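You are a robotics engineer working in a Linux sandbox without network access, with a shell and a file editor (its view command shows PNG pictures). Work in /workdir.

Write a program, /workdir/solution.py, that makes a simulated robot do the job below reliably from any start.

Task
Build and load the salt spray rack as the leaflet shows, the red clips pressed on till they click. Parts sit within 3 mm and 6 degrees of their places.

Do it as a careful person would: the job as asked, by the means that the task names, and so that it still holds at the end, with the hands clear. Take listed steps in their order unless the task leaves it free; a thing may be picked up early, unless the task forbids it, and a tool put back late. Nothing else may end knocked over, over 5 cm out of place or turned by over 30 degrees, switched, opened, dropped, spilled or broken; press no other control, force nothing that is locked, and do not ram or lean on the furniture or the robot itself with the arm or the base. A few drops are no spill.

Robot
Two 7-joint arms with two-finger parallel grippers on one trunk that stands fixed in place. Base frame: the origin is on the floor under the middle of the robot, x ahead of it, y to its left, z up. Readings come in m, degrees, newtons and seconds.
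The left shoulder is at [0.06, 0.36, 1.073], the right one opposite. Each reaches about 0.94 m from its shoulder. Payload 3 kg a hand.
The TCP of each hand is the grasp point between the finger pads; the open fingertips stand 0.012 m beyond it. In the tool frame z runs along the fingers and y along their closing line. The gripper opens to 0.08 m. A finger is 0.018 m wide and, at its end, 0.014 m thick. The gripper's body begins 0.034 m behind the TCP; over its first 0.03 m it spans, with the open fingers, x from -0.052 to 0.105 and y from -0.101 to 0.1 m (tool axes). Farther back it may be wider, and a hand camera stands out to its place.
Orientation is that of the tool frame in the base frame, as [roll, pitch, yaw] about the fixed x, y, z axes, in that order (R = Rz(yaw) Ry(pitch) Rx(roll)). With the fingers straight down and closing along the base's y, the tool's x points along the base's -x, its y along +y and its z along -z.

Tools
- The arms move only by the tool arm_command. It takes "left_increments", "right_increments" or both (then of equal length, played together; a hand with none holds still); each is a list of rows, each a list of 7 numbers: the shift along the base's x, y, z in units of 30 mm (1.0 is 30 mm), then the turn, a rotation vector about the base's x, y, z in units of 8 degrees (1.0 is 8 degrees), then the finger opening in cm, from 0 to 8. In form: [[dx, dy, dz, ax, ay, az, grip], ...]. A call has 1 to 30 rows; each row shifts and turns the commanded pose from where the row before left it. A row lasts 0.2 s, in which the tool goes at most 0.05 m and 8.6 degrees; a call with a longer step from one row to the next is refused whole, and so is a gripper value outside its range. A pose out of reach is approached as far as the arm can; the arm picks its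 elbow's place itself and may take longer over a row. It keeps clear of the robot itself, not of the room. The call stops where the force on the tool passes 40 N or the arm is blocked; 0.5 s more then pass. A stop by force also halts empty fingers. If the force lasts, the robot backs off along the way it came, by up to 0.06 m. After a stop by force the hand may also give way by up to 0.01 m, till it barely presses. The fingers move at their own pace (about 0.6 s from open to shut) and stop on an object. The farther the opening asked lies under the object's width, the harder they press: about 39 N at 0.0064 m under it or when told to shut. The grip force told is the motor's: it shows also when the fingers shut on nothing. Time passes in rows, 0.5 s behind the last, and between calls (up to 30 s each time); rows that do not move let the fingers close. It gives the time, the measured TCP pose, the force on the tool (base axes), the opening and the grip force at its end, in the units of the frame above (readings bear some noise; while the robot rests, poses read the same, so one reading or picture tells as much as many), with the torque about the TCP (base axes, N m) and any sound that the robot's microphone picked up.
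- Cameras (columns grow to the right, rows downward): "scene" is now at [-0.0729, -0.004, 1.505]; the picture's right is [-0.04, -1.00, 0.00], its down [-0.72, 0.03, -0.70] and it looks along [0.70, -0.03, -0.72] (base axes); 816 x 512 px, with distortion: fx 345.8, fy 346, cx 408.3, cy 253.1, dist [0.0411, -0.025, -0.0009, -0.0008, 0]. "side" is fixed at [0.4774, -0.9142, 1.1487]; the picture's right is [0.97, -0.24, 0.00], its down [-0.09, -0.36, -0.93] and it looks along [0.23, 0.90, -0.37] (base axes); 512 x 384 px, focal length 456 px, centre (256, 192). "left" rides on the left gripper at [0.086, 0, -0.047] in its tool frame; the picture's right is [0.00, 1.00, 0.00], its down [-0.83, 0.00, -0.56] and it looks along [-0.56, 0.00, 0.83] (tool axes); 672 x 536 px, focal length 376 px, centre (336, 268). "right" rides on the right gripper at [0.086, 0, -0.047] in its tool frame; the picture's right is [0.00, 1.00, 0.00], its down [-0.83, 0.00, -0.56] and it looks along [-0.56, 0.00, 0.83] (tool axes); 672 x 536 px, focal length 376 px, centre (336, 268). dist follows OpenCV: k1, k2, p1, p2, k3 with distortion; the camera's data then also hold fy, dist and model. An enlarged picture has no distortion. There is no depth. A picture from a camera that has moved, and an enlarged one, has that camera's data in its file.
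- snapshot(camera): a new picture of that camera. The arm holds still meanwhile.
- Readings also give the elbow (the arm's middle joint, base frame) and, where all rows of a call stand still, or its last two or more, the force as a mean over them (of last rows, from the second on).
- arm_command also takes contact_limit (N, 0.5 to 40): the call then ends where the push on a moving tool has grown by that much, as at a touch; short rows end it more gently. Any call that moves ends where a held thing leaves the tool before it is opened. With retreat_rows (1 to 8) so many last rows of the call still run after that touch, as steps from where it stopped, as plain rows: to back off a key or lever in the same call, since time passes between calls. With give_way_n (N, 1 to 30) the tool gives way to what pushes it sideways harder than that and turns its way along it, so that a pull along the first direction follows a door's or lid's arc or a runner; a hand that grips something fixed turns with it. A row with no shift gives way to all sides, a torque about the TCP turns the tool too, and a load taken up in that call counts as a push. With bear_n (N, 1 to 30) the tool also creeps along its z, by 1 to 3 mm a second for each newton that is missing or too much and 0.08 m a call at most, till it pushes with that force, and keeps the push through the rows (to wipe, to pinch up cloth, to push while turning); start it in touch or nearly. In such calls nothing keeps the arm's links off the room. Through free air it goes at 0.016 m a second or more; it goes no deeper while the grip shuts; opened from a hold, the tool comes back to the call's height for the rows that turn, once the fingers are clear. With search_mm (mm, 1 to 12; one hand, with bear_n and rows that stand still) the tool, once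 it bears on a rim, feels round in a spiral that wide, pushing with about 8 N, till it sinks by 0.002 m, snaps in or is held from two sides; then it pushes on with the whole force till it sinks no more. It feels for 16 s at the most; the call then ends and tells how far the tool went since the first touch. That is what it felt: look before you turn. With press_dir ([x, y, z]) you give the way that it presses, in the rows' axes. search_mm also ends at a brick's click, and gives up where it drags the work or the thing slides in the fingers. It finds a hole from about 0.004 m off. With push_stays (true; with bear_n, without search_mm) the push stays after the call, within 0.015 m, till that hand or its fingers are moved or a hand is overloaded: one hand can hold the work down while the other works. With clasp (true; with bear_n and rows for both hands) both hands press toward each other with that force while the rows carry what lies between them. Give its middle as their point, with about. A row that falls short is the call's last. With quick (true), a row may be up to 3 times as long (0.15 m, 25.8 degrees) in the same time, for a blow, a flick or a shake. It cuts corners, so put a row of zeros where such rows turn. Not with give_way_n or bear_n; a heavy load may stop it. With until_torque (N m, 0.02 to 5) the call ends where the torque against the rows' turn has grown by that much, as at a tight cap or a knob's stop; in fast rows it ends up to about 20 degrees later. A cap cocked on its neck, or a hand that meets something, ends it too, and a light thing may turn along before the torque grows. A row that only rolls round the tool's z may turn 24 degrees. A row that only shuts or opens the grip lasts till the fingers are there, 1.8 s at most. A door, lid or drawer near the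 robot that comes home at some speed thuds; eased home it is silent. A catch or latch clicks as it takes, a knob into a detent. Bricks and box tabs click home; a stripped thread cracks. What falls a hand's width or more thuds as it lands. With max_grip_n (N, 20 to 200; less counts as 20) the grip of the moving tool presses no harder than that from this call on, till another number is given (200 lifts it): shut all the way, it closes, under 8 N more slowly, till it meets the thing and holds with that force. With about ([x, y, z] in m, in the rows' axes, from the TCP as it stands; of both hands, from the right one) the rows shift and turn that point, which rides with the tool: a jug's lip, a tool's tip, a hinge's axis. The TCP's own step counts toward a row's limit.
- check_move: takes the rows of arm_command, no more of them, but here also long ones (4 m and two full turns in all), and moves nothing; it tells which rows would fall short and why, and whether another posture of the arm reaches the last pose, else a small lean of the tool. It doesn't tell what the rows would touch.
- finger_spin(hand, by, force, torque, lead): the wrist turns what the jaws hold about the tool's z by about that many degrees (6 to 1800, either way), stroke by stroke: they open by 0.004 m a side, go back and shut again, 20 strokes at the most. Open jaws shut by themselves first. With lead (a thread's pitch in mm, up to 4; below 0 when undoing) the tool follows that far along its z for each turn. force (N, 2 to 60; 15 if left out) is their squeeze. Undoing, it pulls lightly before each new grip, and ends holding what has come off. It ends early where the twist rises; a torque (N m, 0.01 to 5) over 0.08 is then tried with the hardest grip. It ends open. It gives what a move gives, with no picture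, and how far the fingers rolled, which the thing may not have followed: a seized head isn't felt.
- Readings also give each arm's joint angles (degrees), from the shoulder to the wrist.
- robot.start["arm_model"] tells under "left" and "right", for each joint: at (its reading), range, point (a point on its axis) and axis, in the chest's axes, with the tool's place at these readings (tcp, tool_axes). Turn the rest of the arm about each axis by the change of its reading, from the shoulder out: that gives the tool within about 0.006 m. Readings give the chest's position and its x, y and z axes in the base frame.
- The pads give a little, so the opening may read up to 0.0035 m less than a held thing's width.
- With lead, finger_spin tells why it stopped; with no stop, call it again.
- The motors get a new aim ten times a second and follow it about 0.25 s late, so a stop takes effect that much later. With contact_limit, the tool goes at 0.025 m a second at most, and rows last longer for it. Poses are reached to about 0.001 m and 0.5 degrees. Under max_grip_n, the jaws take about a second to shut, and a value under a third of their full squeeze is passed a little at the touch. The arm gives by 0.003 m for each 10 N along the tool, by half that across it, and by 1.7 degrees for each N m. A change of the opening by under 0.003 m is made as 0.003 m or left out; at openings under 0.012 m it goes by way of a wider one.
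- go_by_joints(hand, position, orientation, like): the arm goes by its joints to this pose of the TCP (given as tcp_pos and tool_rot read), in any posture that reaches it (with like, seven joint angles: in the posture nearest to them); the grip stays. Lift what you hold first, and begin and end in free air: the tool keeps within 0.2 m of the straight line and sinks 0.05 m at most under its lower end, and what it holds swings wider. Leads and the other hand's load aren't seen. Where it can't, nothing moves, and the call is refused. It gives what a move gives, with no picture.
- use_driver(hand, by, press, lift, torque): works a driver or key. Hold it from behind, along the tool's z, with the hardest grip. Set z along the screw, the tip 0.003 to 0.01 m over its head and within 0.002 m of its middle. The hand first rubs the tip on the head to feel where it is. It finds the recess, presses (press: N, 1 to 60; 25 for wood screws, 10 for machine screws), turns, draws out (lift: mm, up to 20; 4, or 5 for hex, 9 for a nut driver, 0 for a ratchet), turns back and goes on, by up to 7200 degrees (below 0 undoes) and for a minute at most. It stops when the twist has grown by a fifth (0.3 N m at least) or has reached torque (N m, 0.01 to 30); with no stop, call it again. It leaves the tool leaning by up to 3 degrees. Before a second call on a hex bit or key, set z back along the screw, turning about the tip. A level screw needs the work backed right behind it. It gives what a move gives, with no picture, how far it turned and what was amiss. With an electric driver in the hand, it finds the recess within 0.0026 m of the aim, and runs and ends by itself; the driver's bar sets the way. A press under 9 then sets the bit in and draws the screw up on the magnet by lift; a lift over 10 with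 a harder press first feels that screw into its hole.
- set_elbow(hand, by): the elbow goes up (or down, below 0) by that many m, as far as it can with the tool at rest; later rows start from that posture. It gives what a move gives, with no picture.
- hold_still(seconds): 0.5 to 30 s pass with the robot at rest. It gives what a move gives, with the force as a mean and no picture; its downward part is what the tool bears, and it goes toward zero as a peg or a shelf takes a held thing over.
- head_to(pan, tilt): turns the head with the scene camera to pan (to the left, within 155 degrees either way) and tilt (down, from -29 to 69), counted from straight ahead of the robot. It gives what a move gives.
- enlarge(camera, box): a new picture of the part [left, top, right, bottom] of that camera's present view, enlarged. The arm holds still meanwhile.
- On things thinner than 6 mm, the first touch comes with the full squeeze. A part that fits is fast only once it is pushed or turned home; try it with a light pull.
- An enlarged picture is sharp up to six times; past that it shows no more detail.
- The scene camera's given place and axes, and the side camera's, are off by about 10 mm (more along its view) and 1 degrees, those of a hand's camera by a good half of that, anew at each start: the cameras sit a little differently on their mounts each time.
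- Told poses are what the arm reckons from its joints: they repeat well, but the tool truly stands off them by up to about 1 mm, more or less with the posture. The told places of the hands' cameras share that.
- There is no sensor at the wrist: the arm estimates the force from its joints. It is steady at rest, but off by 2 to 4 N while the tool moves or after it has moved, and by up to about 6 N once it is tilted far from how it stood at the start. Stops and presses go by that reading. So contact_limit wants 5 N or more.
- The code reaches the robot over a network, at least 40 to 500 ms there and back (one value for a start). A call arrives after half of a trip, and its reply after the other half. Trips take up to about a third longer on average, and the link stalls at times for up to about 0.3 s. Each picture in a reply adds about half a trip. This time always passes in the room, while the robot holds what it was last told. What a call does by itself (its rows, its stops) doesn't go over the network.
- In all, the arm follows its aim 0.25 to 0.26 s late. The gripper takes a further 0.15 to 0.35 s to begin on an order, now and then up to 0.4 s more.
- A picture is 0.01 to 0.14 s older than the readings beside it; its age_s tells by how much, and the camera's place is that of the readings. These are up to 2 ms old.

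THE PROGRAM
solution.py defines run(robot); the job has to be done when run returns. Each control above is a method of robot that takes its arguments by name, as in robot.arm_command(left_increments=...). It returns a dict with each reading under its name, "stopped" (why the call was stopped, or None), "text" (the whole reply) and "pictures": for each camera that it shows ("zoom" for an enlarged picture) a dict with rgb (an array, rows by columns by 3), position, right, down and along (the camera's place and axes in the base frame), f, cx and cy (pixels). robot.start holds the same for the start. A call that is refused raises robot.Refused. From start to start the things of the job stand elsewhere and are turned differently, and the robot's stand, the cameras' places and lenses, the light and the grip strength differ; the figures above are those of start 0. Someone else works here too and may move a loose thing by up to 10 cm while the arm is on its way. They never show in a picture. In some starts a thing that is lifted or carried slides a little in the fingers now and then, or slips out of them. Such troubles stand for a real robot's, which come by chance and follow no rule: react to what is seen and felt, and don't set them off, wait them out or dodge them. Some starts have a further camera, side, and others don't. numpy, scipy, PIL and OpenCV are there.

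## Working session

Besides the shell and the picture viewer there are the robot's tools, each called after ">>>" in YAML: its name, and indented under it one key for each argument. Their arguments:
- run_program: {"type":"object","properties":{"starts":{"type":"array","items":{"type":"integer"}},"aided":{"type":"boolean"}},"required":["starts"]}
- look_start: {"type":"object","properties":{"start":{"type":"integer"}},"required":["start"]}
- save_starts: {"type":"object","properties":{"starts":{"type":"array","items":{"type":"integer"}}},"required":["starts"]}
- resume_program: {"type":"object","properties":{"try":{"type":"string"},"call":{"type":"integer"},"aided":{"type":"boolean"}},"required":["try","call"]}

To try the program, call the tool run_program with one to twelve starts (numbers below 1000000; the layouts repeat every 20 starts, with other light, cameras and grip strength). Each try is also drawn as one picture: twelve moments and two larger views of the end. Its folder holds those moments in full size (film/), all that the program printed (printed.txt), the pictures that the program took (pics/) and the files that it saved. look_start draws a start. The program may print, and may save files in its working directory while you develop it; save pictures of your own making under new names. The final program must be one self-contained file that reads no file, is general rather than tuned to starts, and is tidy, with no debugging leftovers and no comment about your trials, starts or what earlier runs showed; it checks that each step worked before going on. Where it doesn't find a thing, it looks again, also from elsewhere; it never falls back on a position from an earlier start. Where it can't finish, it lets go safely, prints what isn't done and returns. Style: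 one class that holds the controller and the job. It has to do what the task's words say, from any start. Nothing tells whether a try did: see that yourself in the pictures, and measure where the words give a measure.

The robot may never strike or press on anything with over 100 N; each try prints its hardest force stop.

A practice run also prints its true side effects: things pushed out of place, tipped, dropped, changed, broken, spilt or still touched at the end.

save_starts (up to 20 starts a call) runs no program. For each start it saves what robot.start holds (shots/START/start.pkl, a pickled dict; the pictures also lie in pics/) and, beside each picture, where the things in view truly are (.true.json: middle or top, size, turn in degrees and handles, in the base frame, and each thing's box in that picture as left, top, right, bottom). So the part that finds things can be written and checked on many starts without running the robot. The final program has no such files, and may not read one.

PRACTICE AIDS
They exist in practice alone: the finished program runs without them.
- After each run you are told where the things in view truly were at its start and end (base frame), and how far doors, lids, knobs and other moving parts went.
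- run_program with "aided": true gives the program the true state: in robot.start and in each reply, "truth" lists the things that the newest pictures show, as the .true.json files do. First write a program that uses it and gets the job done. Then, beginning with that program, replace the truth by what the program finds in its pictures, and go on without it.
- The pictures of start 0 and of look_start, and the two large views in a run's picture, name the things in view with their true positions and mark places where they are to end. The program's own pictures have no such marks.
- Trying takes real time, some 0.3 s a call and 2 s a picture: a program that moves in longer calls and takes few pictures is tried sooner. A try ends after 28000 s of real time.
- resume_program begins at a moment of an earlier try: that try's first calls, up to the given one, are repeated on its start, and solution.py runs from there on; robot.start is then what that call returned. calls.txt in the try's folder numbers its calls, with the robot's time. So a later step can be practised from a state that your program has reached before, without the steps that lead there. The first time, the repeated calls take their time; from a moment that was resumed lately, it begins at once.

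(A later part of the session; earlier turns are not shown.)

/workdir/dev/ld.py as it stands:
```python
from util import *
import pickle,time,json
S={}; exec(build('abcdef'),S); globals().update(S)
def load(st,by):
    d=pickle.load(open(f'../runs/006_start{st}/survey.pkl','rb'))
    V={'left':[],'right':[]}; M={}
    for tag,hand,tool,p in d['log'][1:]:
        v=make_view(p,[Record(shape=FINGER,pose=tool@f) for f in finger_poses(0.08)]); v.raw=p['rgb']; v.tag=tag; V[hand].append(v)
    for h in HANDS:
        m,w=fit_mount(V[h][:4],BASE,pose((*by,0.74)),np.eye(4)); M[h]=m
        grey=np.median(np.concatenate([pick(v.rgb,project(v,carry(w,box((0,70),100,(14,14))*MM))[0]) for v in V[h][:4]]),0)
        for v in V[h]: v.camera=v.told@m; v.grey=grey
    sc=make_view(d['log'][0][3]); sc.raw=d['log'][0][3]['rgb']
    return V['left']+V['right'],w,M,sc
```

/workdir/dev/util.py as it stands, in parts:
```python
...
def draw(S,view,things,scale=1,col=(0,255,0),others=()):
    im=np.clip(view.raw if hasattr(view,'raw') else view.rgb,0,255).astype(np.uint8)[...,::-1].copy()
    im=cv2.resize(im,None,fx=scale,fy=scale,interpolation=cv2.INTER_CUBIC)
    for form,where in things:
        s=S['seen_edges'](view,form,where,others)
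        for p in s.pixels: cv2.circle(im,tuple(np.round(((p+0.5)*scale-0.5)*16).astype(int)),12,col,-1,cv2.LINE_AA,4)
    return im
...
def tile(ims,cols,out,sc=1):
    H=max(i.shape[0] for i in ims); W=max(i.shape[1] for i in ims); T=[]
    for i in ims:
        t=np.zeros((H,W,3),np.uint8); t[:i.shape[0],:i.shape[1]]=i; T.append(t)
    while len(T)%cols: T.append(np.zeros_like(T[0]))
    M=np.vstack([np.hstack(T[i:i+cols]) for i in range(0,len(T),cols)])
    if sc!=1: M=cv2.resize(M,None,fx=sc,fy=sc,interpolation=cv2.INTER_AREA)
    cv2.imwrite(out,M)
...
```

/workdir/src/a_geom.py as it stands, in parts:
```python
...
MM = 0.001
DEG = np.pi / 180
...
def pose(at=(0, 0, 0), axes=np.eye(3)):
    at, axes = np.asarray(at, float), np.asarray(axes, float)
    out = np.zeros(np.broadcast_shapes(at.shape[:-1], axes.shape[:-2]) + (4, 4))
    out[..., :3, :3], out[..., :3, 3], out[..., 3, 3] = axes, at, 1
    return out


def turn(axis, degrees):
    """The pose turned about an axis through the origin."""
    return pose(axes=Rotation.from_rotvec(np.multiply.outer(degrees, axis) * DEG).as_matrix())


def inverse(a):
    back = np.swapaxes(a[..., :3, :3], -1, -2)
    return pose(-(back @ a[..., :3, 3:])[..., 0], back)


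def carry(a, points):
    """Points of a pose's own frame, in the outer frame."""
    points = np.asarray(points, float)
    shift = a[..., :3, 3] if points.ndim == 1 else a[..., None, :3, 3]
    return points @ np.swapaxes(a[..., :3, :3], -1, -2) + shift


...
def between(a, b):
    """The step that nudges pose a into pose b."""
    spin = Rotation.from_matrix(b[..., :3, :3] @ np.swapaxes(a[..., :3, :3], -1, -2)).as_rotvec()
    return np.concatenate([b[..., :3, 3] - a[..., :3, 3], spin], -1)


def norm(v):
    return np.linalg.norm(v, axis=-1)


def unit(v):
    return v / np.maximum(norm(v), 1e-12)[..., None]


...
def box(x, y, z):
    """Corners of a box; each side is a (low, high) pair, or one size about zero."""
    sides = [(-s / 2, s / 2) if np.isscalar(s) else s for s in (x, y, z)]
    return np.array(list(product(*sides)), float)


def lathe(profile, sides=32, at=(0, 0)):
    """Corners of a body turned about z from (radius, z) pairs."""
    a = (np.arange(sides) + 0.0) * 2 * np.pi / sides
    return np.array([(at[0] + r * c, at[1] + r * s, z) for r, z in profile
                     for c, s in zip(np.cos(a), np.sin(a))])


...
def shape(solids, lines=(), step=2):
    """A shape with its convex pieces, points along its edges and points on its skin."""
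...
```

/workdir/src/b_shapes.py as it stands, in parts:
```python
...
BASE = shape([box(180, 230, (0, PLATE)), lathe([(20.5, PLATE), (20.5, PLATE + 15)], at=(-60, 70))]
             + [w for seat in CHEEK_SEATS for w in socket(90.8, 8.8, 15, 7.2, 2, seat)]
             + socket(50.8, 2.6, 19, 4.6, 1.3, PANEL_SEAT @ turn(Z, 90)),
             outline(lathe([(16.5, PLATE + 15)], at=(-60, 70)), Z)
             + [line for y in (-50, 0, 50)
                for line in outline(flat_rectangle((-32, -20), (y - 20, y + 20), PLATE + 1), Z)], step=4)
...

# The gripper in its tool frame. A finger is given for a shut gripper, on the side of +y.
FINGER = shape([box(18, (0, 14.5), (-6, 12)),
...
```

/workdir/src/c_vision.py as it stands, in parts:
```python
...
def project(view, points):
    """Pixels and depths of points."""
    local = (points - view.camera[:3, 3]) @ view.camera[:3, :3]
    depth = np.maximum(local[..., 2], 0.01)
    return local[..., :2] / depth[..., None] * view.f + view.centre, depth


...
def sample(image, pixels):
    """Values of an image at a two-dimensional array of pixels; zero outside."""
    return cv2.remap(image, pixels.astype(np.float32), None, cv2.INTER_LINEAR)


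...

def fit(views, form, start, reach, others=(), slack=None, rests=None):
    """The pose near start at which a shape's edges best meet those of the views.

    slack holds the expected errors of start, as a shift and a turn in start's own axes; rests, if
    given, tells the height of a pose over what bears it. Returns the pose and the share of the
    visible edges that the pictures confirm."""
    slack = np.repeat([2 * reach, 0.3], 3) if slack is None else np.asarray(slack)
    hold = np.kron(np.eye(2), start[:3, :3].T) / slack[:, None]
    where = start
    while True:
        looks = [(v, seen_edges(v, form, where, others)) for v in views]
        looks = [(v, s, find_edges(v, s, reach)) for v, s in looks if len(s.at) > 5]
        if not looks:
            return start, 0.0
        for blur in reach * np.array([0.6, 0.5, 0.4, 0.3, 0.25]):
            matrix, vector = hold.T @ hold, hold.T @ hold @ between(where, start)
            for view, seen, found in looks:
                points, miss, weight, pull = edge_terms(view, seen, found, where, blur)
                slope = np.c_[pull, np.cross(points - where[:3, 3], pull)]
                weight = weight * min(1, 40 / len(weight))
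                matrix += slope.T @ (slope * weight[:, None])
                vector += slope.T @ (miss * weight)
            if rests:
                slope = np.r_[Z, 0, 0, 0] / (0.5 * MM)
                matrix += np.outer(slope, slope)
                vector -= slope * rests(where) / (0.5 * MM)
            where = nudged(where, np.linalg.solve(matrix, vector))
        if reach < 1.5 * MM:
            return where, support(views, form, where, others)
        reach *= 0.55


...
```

```bash
cd /workdir && python - <<'E'
f='src/b_shapes.py'; s=open(f).read()
s=s.replace('''# The gripper in its tool frame.''','''LEAFLET = shape([carry(turn(Y, 30), box((0, 4), 420, (3, 302))), box((0, 195), 420, (0, 3))], step=10)
TUB = shape([box(300, y, (0, 76)) for y in ((104, 108), (-108, -104))]
            + [box(x, 216, (0, 76)) for x in ((146, 150), (-150, -146))]
            + [lathe([(90, 70), (40, 140)], 16)], step=10)
RAG = shape([lathe([(85, 0), (75, 35), (40, 65)], 16)], step=10)

# The gripper in its tool frame.''')
open(f,'w').write(s)

f='src/c_vision.py'; s=open(f).read()
s=s.replace('others=(), slack=None, rests=None):','others=(), slack=None):')
s=s.replace('''    slack holds the expected errors of start, as a shift and a turn in start's own axes; rests, if
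    given, tells the height of a pose over what bears it. Returns the pose and the share of the
    visible edges that the pictures confirm."""''','''    slack holds the expected errors of start, as a shift and a turn in start's own axes. Returns
    the pose and the share of the visible edges that the pictures confirm."""''')
s=s.replace('''            if rests:
                slope = np.r_[Z, 0, 0, 0] / (0.5 * MM)
                matrix += np.outer(slope, slope)
                vector -= slope * rests(where) / (0.5 * MM)
''','')
open(f,'w').write(s)
E
cat > src/f_search.py <<'E'


# ---------------------------------------------------------------------------------------------
# Searching pictures for a thing whose pose is not known
# ---------------------------------------------------------------------------------------------

# Hue and its leeway in degrees, then the ranges of strength and of lightness against the grey base.
COLOURS = dict(red=(-8, 25, (0.3, 9), (-9, 9)), orange=(-48, 17, (0.6, 9), (-9, 9)),
               yellow=(-80, 13, (0.45, 9), (-9, 9)), wood=(-56, 22, (0.2, 0.6), (-9, 9)),
               blue=(128, 40, (0.15, 9), (-9, 9)), green=(-148, 35, (0.18, 9), (-9, 9)),
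               grey=(0, 999, (-1, 0.17), (-0.6, 9)), white=(0, 999, (-1, 0.19), (0.2, 9)),
               black=(0, 999, (-1, 0.33), (-9, -0.5)), cream=(-45, 35, (0.02, 0.22), (-0.5, 9)),
               mirror=(-56, 130, (-1, 0.6), (-1.1, 9)))
LEVEL = np.array([1, 1, 0, 0, 0, 1])


def tint(view, colour):
    """How well each pixel of a view shows a colour, from 0 to 1."""
    r, g, b = (np.log(view.rgb + 12) - np.log(view.grey + 12).astype(np.float32)).transpose(2, 0, 1)
    hue, leeway, strength, lightness = COLOURS[colour]
    off = np.abs((np.arctan2(b - g, r - g) / DEG - hue + 180) % 360 - 180)
    s, light = np.hypot(r - g, b - g), np.maximum(np.maximum(r, g), b)
    margins = (leeway - off) / 8, (s - strength[0]) / 0.08, (strength[1] - s) / 0.08, \
        (light - lightness[0]) / 0.2, (lightness[1] - light) / 0.2
    return np.clip(np.min(margins, 0) + 0.5, 0, 1).astype(np.float32)


def cover(view, things, grow):
    """The pixels in which a view shows some things, grown by a few."""
    mask = np.zeros(view.rgb.shape[:2], np.uint8)
    for thing in things:
        for piece in thing.shape.pieces:
            pixels = project(view, carry(thing.pose, piece.faces.reshape(-1, 3)))[0]
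            cv2.fillConvexPoly(mask, cv2.convexHull(np.rint(pixels).astype(np.int32)), 1)
    return cv2.dilate(mask, np.ones((2 * grow + 1,) * 2, np.uint8))


def clues(view, colour, known, blur):
    """What a view shows apart from known things: a colour, the run of its edges, their nearness."""
    lines = view.slant / (norm(view.slant)[..., None] + (2.5 * view.faint) ** 2)
    near = cv2.dilate(norm(lines), np.ones((8 * blur + 3,) * 2, np.uint8))
    layers = np.dstack([tint(view, colour), 1.6 * blur * cv2.GaussianBlur(lines, (0, 0), 1.5 * blur), near])
    free = 1 - (cover(view, view.fingers, 10) | cover(view, known, 1)).astype(np.float32)
    return Record(view=view, layers=layers * free[..., None], free=free)


def pick(image, pixels):
    """Values of an image at any array of pixels; zero outside."""
    flat = pixels.reshape(-1, 2)
    values = sample(image, np.resize(flat, (len(flat) // 2000 + 1, 2000, 2)))
    return values.reshape(-1, *image.shape[2:])[:len(flat)].reshape(pixels.shape[:-1] + image.shape[2:])


def likeness(evidence, form, poses):
    """How well each of many poses of a shape agrees with the views in its colour and in its edges."""
    edges = form.edges
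    some = np.random.default_rng(0).permutation(len(edges.at))[:260]
    at, along, n1, n2, sharp = (a[some] for a in (edges.at, edges.along, edges.n1, edges.n2, edges.sharp))
    points, ahead, skin = carry(poses, at), carry(poses, at + 0.1 * MM * along), carry(poses, form.skin[:40])
    sums = np.zeros((4, len(poses)))
    for clue in evidence:
        pixels = project(clue.view, skin)[0]
        sums[:2] += pick(clue.layers, pixels)[..., 0].sum(1), pick(clue.free, pixels).sum(1)
        eye = carry(inverse(poses), clue.view.camera[:3, 3])
        c1, c2 = eye @ n1.T - (at * n1).sum(1), eye @ n2.T - (at * n2).sum(1)
        shown = np.nonzero((c1 * c2 < 0) | sharp & (np.minimum(c1, c2) > 0))
        pixels = project(clue.view, points[shown])[0]
        dx, dy = unit(project(clue.view, ahead[shown])[0] - pixels).T
        weight, seen = np.where(c1[shown] * c2[shown] < 0, 1, 0.4), pick(clue.layers, pixels)
        agree = np.minimum(seen[:, 1] * (dy * dy - dx * dx) - seen[:, 2] * 2 * dx * dy, 1.2)
        sums[2:] += [np.bincount(shown[0], weight * a, len(poses)) for a in (agree, pick(clue.free, pixels))]
    return sums[0] / (sums[1] + 20), sums[2] / (sums[3] + 20)


def heat_map(evidence, grid):
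    """How well the views agree on the colour, with edges near, at the points of a grid."""
    votes, voters = 0, 0
    for clue in evidence:
        pixels = project(clue.view, grid)[0]
        votes += pick(clue.layers[..., 0] * clue.layers[..., 3], pixels)
        voters += pick(clue.free, pixels)
    return ndimage.gaussian_filter((votes / (voters + 0.7)) ** 4, 0.7)


def best_guess(evidence, kind, spot, bench, random):
    """The likeliest pose of a kind of thing that takes in a spot, bred from random ones."""
    form, count = kind.shape, 1200
    free = LEVEL if kind.fixture else np.ones(6)
    size, middle = norm(form.high - form.low), (form.high + form.low) / 2
    flips = pose(middle) @ (turn(Z, [90, 180, 270]) if kind.fixture else turn(np.eye(3), 180)) @ pose(-middle)
    lean = random.normal(0, 20, count) * (random.random(count) < 0.3) * free[3]
    poses = turn(Z, random.uniform(0, 360, count)) @ turn(X, lean) @ turn(Z, random.uniform(0, 360, count)) \
        @ kind.rests[random.integers(len(kind.rests), size=count)]
    inside = form.skin[random.integers(len(form.skin), size=count)]
    poses = pose(spot + random.normal(0, 3 * MM, (count, 3))) @ poses @ pose(-inside)
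    height = carry(poses, form.corners)[..., 2].min(1) - bench
    poses[:, 2, 3] += np.clip(height, 0, 0.1 * free[2]) * (random.random(count) < 0.7) - height
    for spread in (0.12, 0.08, 0.05, 0.03, 0.02, 0.01):
        best = poses[np.argsort(-np.add(*likeness(evidence, form, poses)))[:20]]
        poses = np.repeat(best, 10, 0)
        steps = random.normal(0, spread, (len(poses), 6)) * free * np.repeat([size * 0.6, 2], 3)
        steps *= random.random((len(poses), 6)) < 0.6
        centres = carry(poses, middle)
        poses = pose(centres + steps[:, :3], Rotation.from_rotvec(steps[:, 3:]).as_matrix()) @ pose(-centres) @ poses
        poses = np.concatenate([best, poses, *(best[:6, None] @ flips)])
        poses[:, 2, 3] += np.maximum(0, bench - carry(poses, form.corners)[..., 2].min(1))
    return poses[np.add(*likeness(evidence, form, poses)).argmax()]
E
cat > dev/t8.py <<'E'
from ld import *
I=np.eye(4)
def K(name,shape,colour,rests,count,fixture=0): return Record(name=name,shape=shape,colour=colour,rests=np.array(rests),count=count,fixture=fixture)
for st,by in ((0,(0.74,-0.05)),(1,(0.79,-0.1))):
  views,w,M,sc=load(st,by); bench=w[2,3]
  rnd=np.random.default_rng(0)
  vs=[Record(**{**vars(v),'camera':v.told,'grey':np.full(3,150.)}) for v in views[:4]]
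  ev=[clues(v,'grey',[],4) for v in vs]
  for i in range(4):
    t=time.time(); g=best_guess(ev,K('b',BASE,'grey',[I],1,1),w[:3,3]+rnd.normal(0,0.03,3),0.74,rnd); print('base',np.round(between(w,g)*1000),np.round(likeness(ev,BASE,g[None]),2).T,time.time()-t)
  grid=np.moveaxis(np.mgrid[-0.33:0.3:0.012,-0.66:0.66:0.012,0.006:0.075:0.016],0,-1)+w[:3,3]
  things=[]
  for k in (K('leaf',LEAFLET,'cream',[I],1,1),K('tub',TUB,'cream',[I],1,1),K('rag',RAG,'yellow',[I],1,1)):
    ev=[clues(v,k.colour,things,4) for v in views]; heat=heat_map(ev,grid); res=[]
    for i in range(4):
        t=time.time(); spot=grid.reshape(-1,3)[heat.argmax()]; hm=heat.max(); heat[norm(grid[...,:2]-spot[:2])<0.1]=0
        g=best_guess(ev,k,spot,bench,rnd); p,s=fit(views,k.shape,g,12*MM,slack=LEVEL*0.03+1e-4)
        c,e=likeness(ev,k.shape,np.array([g,p])); res.append((s+c[1],p))
        print(k.name,np.round(spot,2),'%.2f'%hm,np.round(between(w,g)*1000)[[0,1,5]],np.round(between(w,p)*1000)[[0,1,5]],'sup %.2f'%s,np.round(c,2),np.round(e,2),'%.1f'%(time.time()-t))
    things.append(Record(shape=k.shape,pose=max(res,key=lambda r:r[0])[1]))
  if st==1: tile([draw(S,v,[(t.shape,t.pose) for t in things],1) for v in (views[0],views[6],views[14],views[15])]+[np.dstack([tint(v,'cream')*255]*3).astype(np.uint8) for v in (views[0],views[6],views[14],views[15])],4,'../tmp/a.png',0.7)
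E
cd dev && python t8.py
```

```text
base [-3. -1.  1.  0.  0. 20.] [[0.7  0.73]] 0.4824697971343994
base [-2. -1.  1.  0.  0. 25.] [[0.71 0.72]] 0.42000818252563477
base [ -3.   1.   1.   0.   0. -16.] [[0.71 0.71]] 0.4184844493865967
base [-3.  1.  1.  0.  0. -7.] [[0.71 0.72]] 0.46715331077575684
leaf [0.9  0.12 0.75] 0.55 [216. -17. 332.] [204. -13. 303.] sup 0.54 [0.74 0.73] [0.64 0.6 ] 1.6
leaf [ 0.95 -0.    0.75] 0.52 [215. -16. 334.] [204. -13. 303.] sup 0.54 [0.74 0.73] [0.64 0.6 ] 1.6
leaf [ 1.02 -0.2   0.75] 0.52 [212. -20. 363.] [204. -13. 303.] sup 0.54 [0.77 0.73] [0.61 0.6 ] 1.5
leaf [ 1.01 -0.08  0.75] 0.48 [215. -17. 340.] [204. -13. 303.] sup 0.54 [0.75 0.73] [0.63 0.6 ] 1.5
tub [ 0.97 -0.49  0.75] 0.39 [ 280. -492.   -6.] [ 276. -492.   -6.] sup 0.49 [0.48 0.45] [0.63 0.65] 1.4
tub [ 0.89 -0.43  0.78] 0.36 [ 280. -492.   -7.] [ 276. -492.   -6.] sup 0.49 [0.48 0.45] [0.63 0.65] 1.3
tub [ 0.73 -0.24  0.78] 0.35 [ 149. -278.  -47.] [ 147. -277.  -36.] sup 0.16 [0.3 0.3] [0.22 0.21] 1.4
tub [0.6  0.6  0.75] 0.21 [-133.  883. 1572.] [-133.  887. 1571.] sup 0.19 [0.61 0.62] [0.35 0.35] 1.3
rag [0.87 0.46 0.75] 0.28 [ 137.  546. 2751.] [ 135.  553. 2786.] sup 0.24 [0.4  0.36] [0.56 0.46] 0.9
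rag [ 0.63 -0.22  0.78] 0.25 [ -91. -227. 2545.] [ -90. -231. 2560.] sup 0.20 [0.09 0.07] [0.33 0.31] 0.9
rag [0.9  0.55 0.75] 0.10 [ 144.  541. 2324.] [ 148.  546. 2324.] sup 0.24 [0.43 0.39] [0.54 0.47] 0.8
rag [ 0.72 -0.18  0.76] 0.07 [   4.  -19. -489.] [   5.  -19. -514.] sup 0.20 [0. 0.] [0.45 0.45] 1.0
base [-1.  1.  1. -0. -0.  7.] [[0.75 0.94]] 0.4072239398956299
base [-2.  1.  1. -0. -0.  4.] [[0.75 0.94]] 0.36913156509399414
base [-2.  1.  1. -0. -0. 10.] [[0.75 0.94]] 0.415299654006958
base [-2.  1.  1. -0. -0.  9.] [[0.75 0.94]] 0.4570000171661377
leaf [ 1.01 -0.08  0.74] 0.71 [210.  37.  35.] [208.  40.  10.] sup 0.56 [0.77 0.71] [0.7  0.71] 1.6
leaf [1.01 0.03 0.74] 0.68 [211.  37.  32.] [208.  40.  10.] sup 0.56 [0.78 0.71] [0.7  0.71] 1.5
leaf [ 1.01 -0.18  0.74] 0.67 [212.  38.  35.] [208.  40.  10.] sup 0.56 [0.78 0.71] [0.69 0.71] 1.6
leaf [1.01 0.14 0.74] 0.51 [211.  37.  31.] [208.  40.  10.] sup 0.56 [0.78 0.71] [0.7  0.71] 1.6
tub [ 0.78 -0.29  0.76] 0.38 [  147.  -282. -2996.] [  142.  -283. -3010.] sup 0.12 [0.27 0.24] [0.18 0.18] 1.5
tub [ 0.93 -0.5   0.78] 0.36 [ 276. -487.   69.] [ 272. -489.    2.] sup 0.42 [0.5  0.42] [0.78 0.78] 1.3
tub [0.89 0.22 0.74] 0.33 [250. 291. -85.] [248. 296. -85.] sup 0.16 [0.19 0.19] [0.35 0.32] 1.4
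tub [ 0.92 -0.6   0.74] 0.33 [ 274. -495.    9.] [ 269. -496.  -20.] sup 0.38 [0.49 0.4 ] [0.79 0.79] 1.4
rag [0.93 0.39 0.76] 0.39 [ 148.  543. 2592.] [ 154.  550. 2565.] sup 0.25 [0.6  0.59] [0.59 0.53] 0.9
rag [ 0.69 -0.24  0.74] 0.27 [  -87.  -226. -2793.] [  -86.  -225. -2818.] sup 0.20 [0.11 0.11] [0.35 0.34] 1.0
rag [0.89 0.49 0.74] 0.17 [ 149.  541. 2554.] [ 153.  547. 2586.] sup 0.23 [0.6  0.56] [0.59 0.55] 0.9
rag [1.   0.5  0.74] 0.16 [ 149.  542. 2546.] [ 153.  548. 2574.] sup 0.25 [0.59 0.58] [0.59 0.54] 0.9
```

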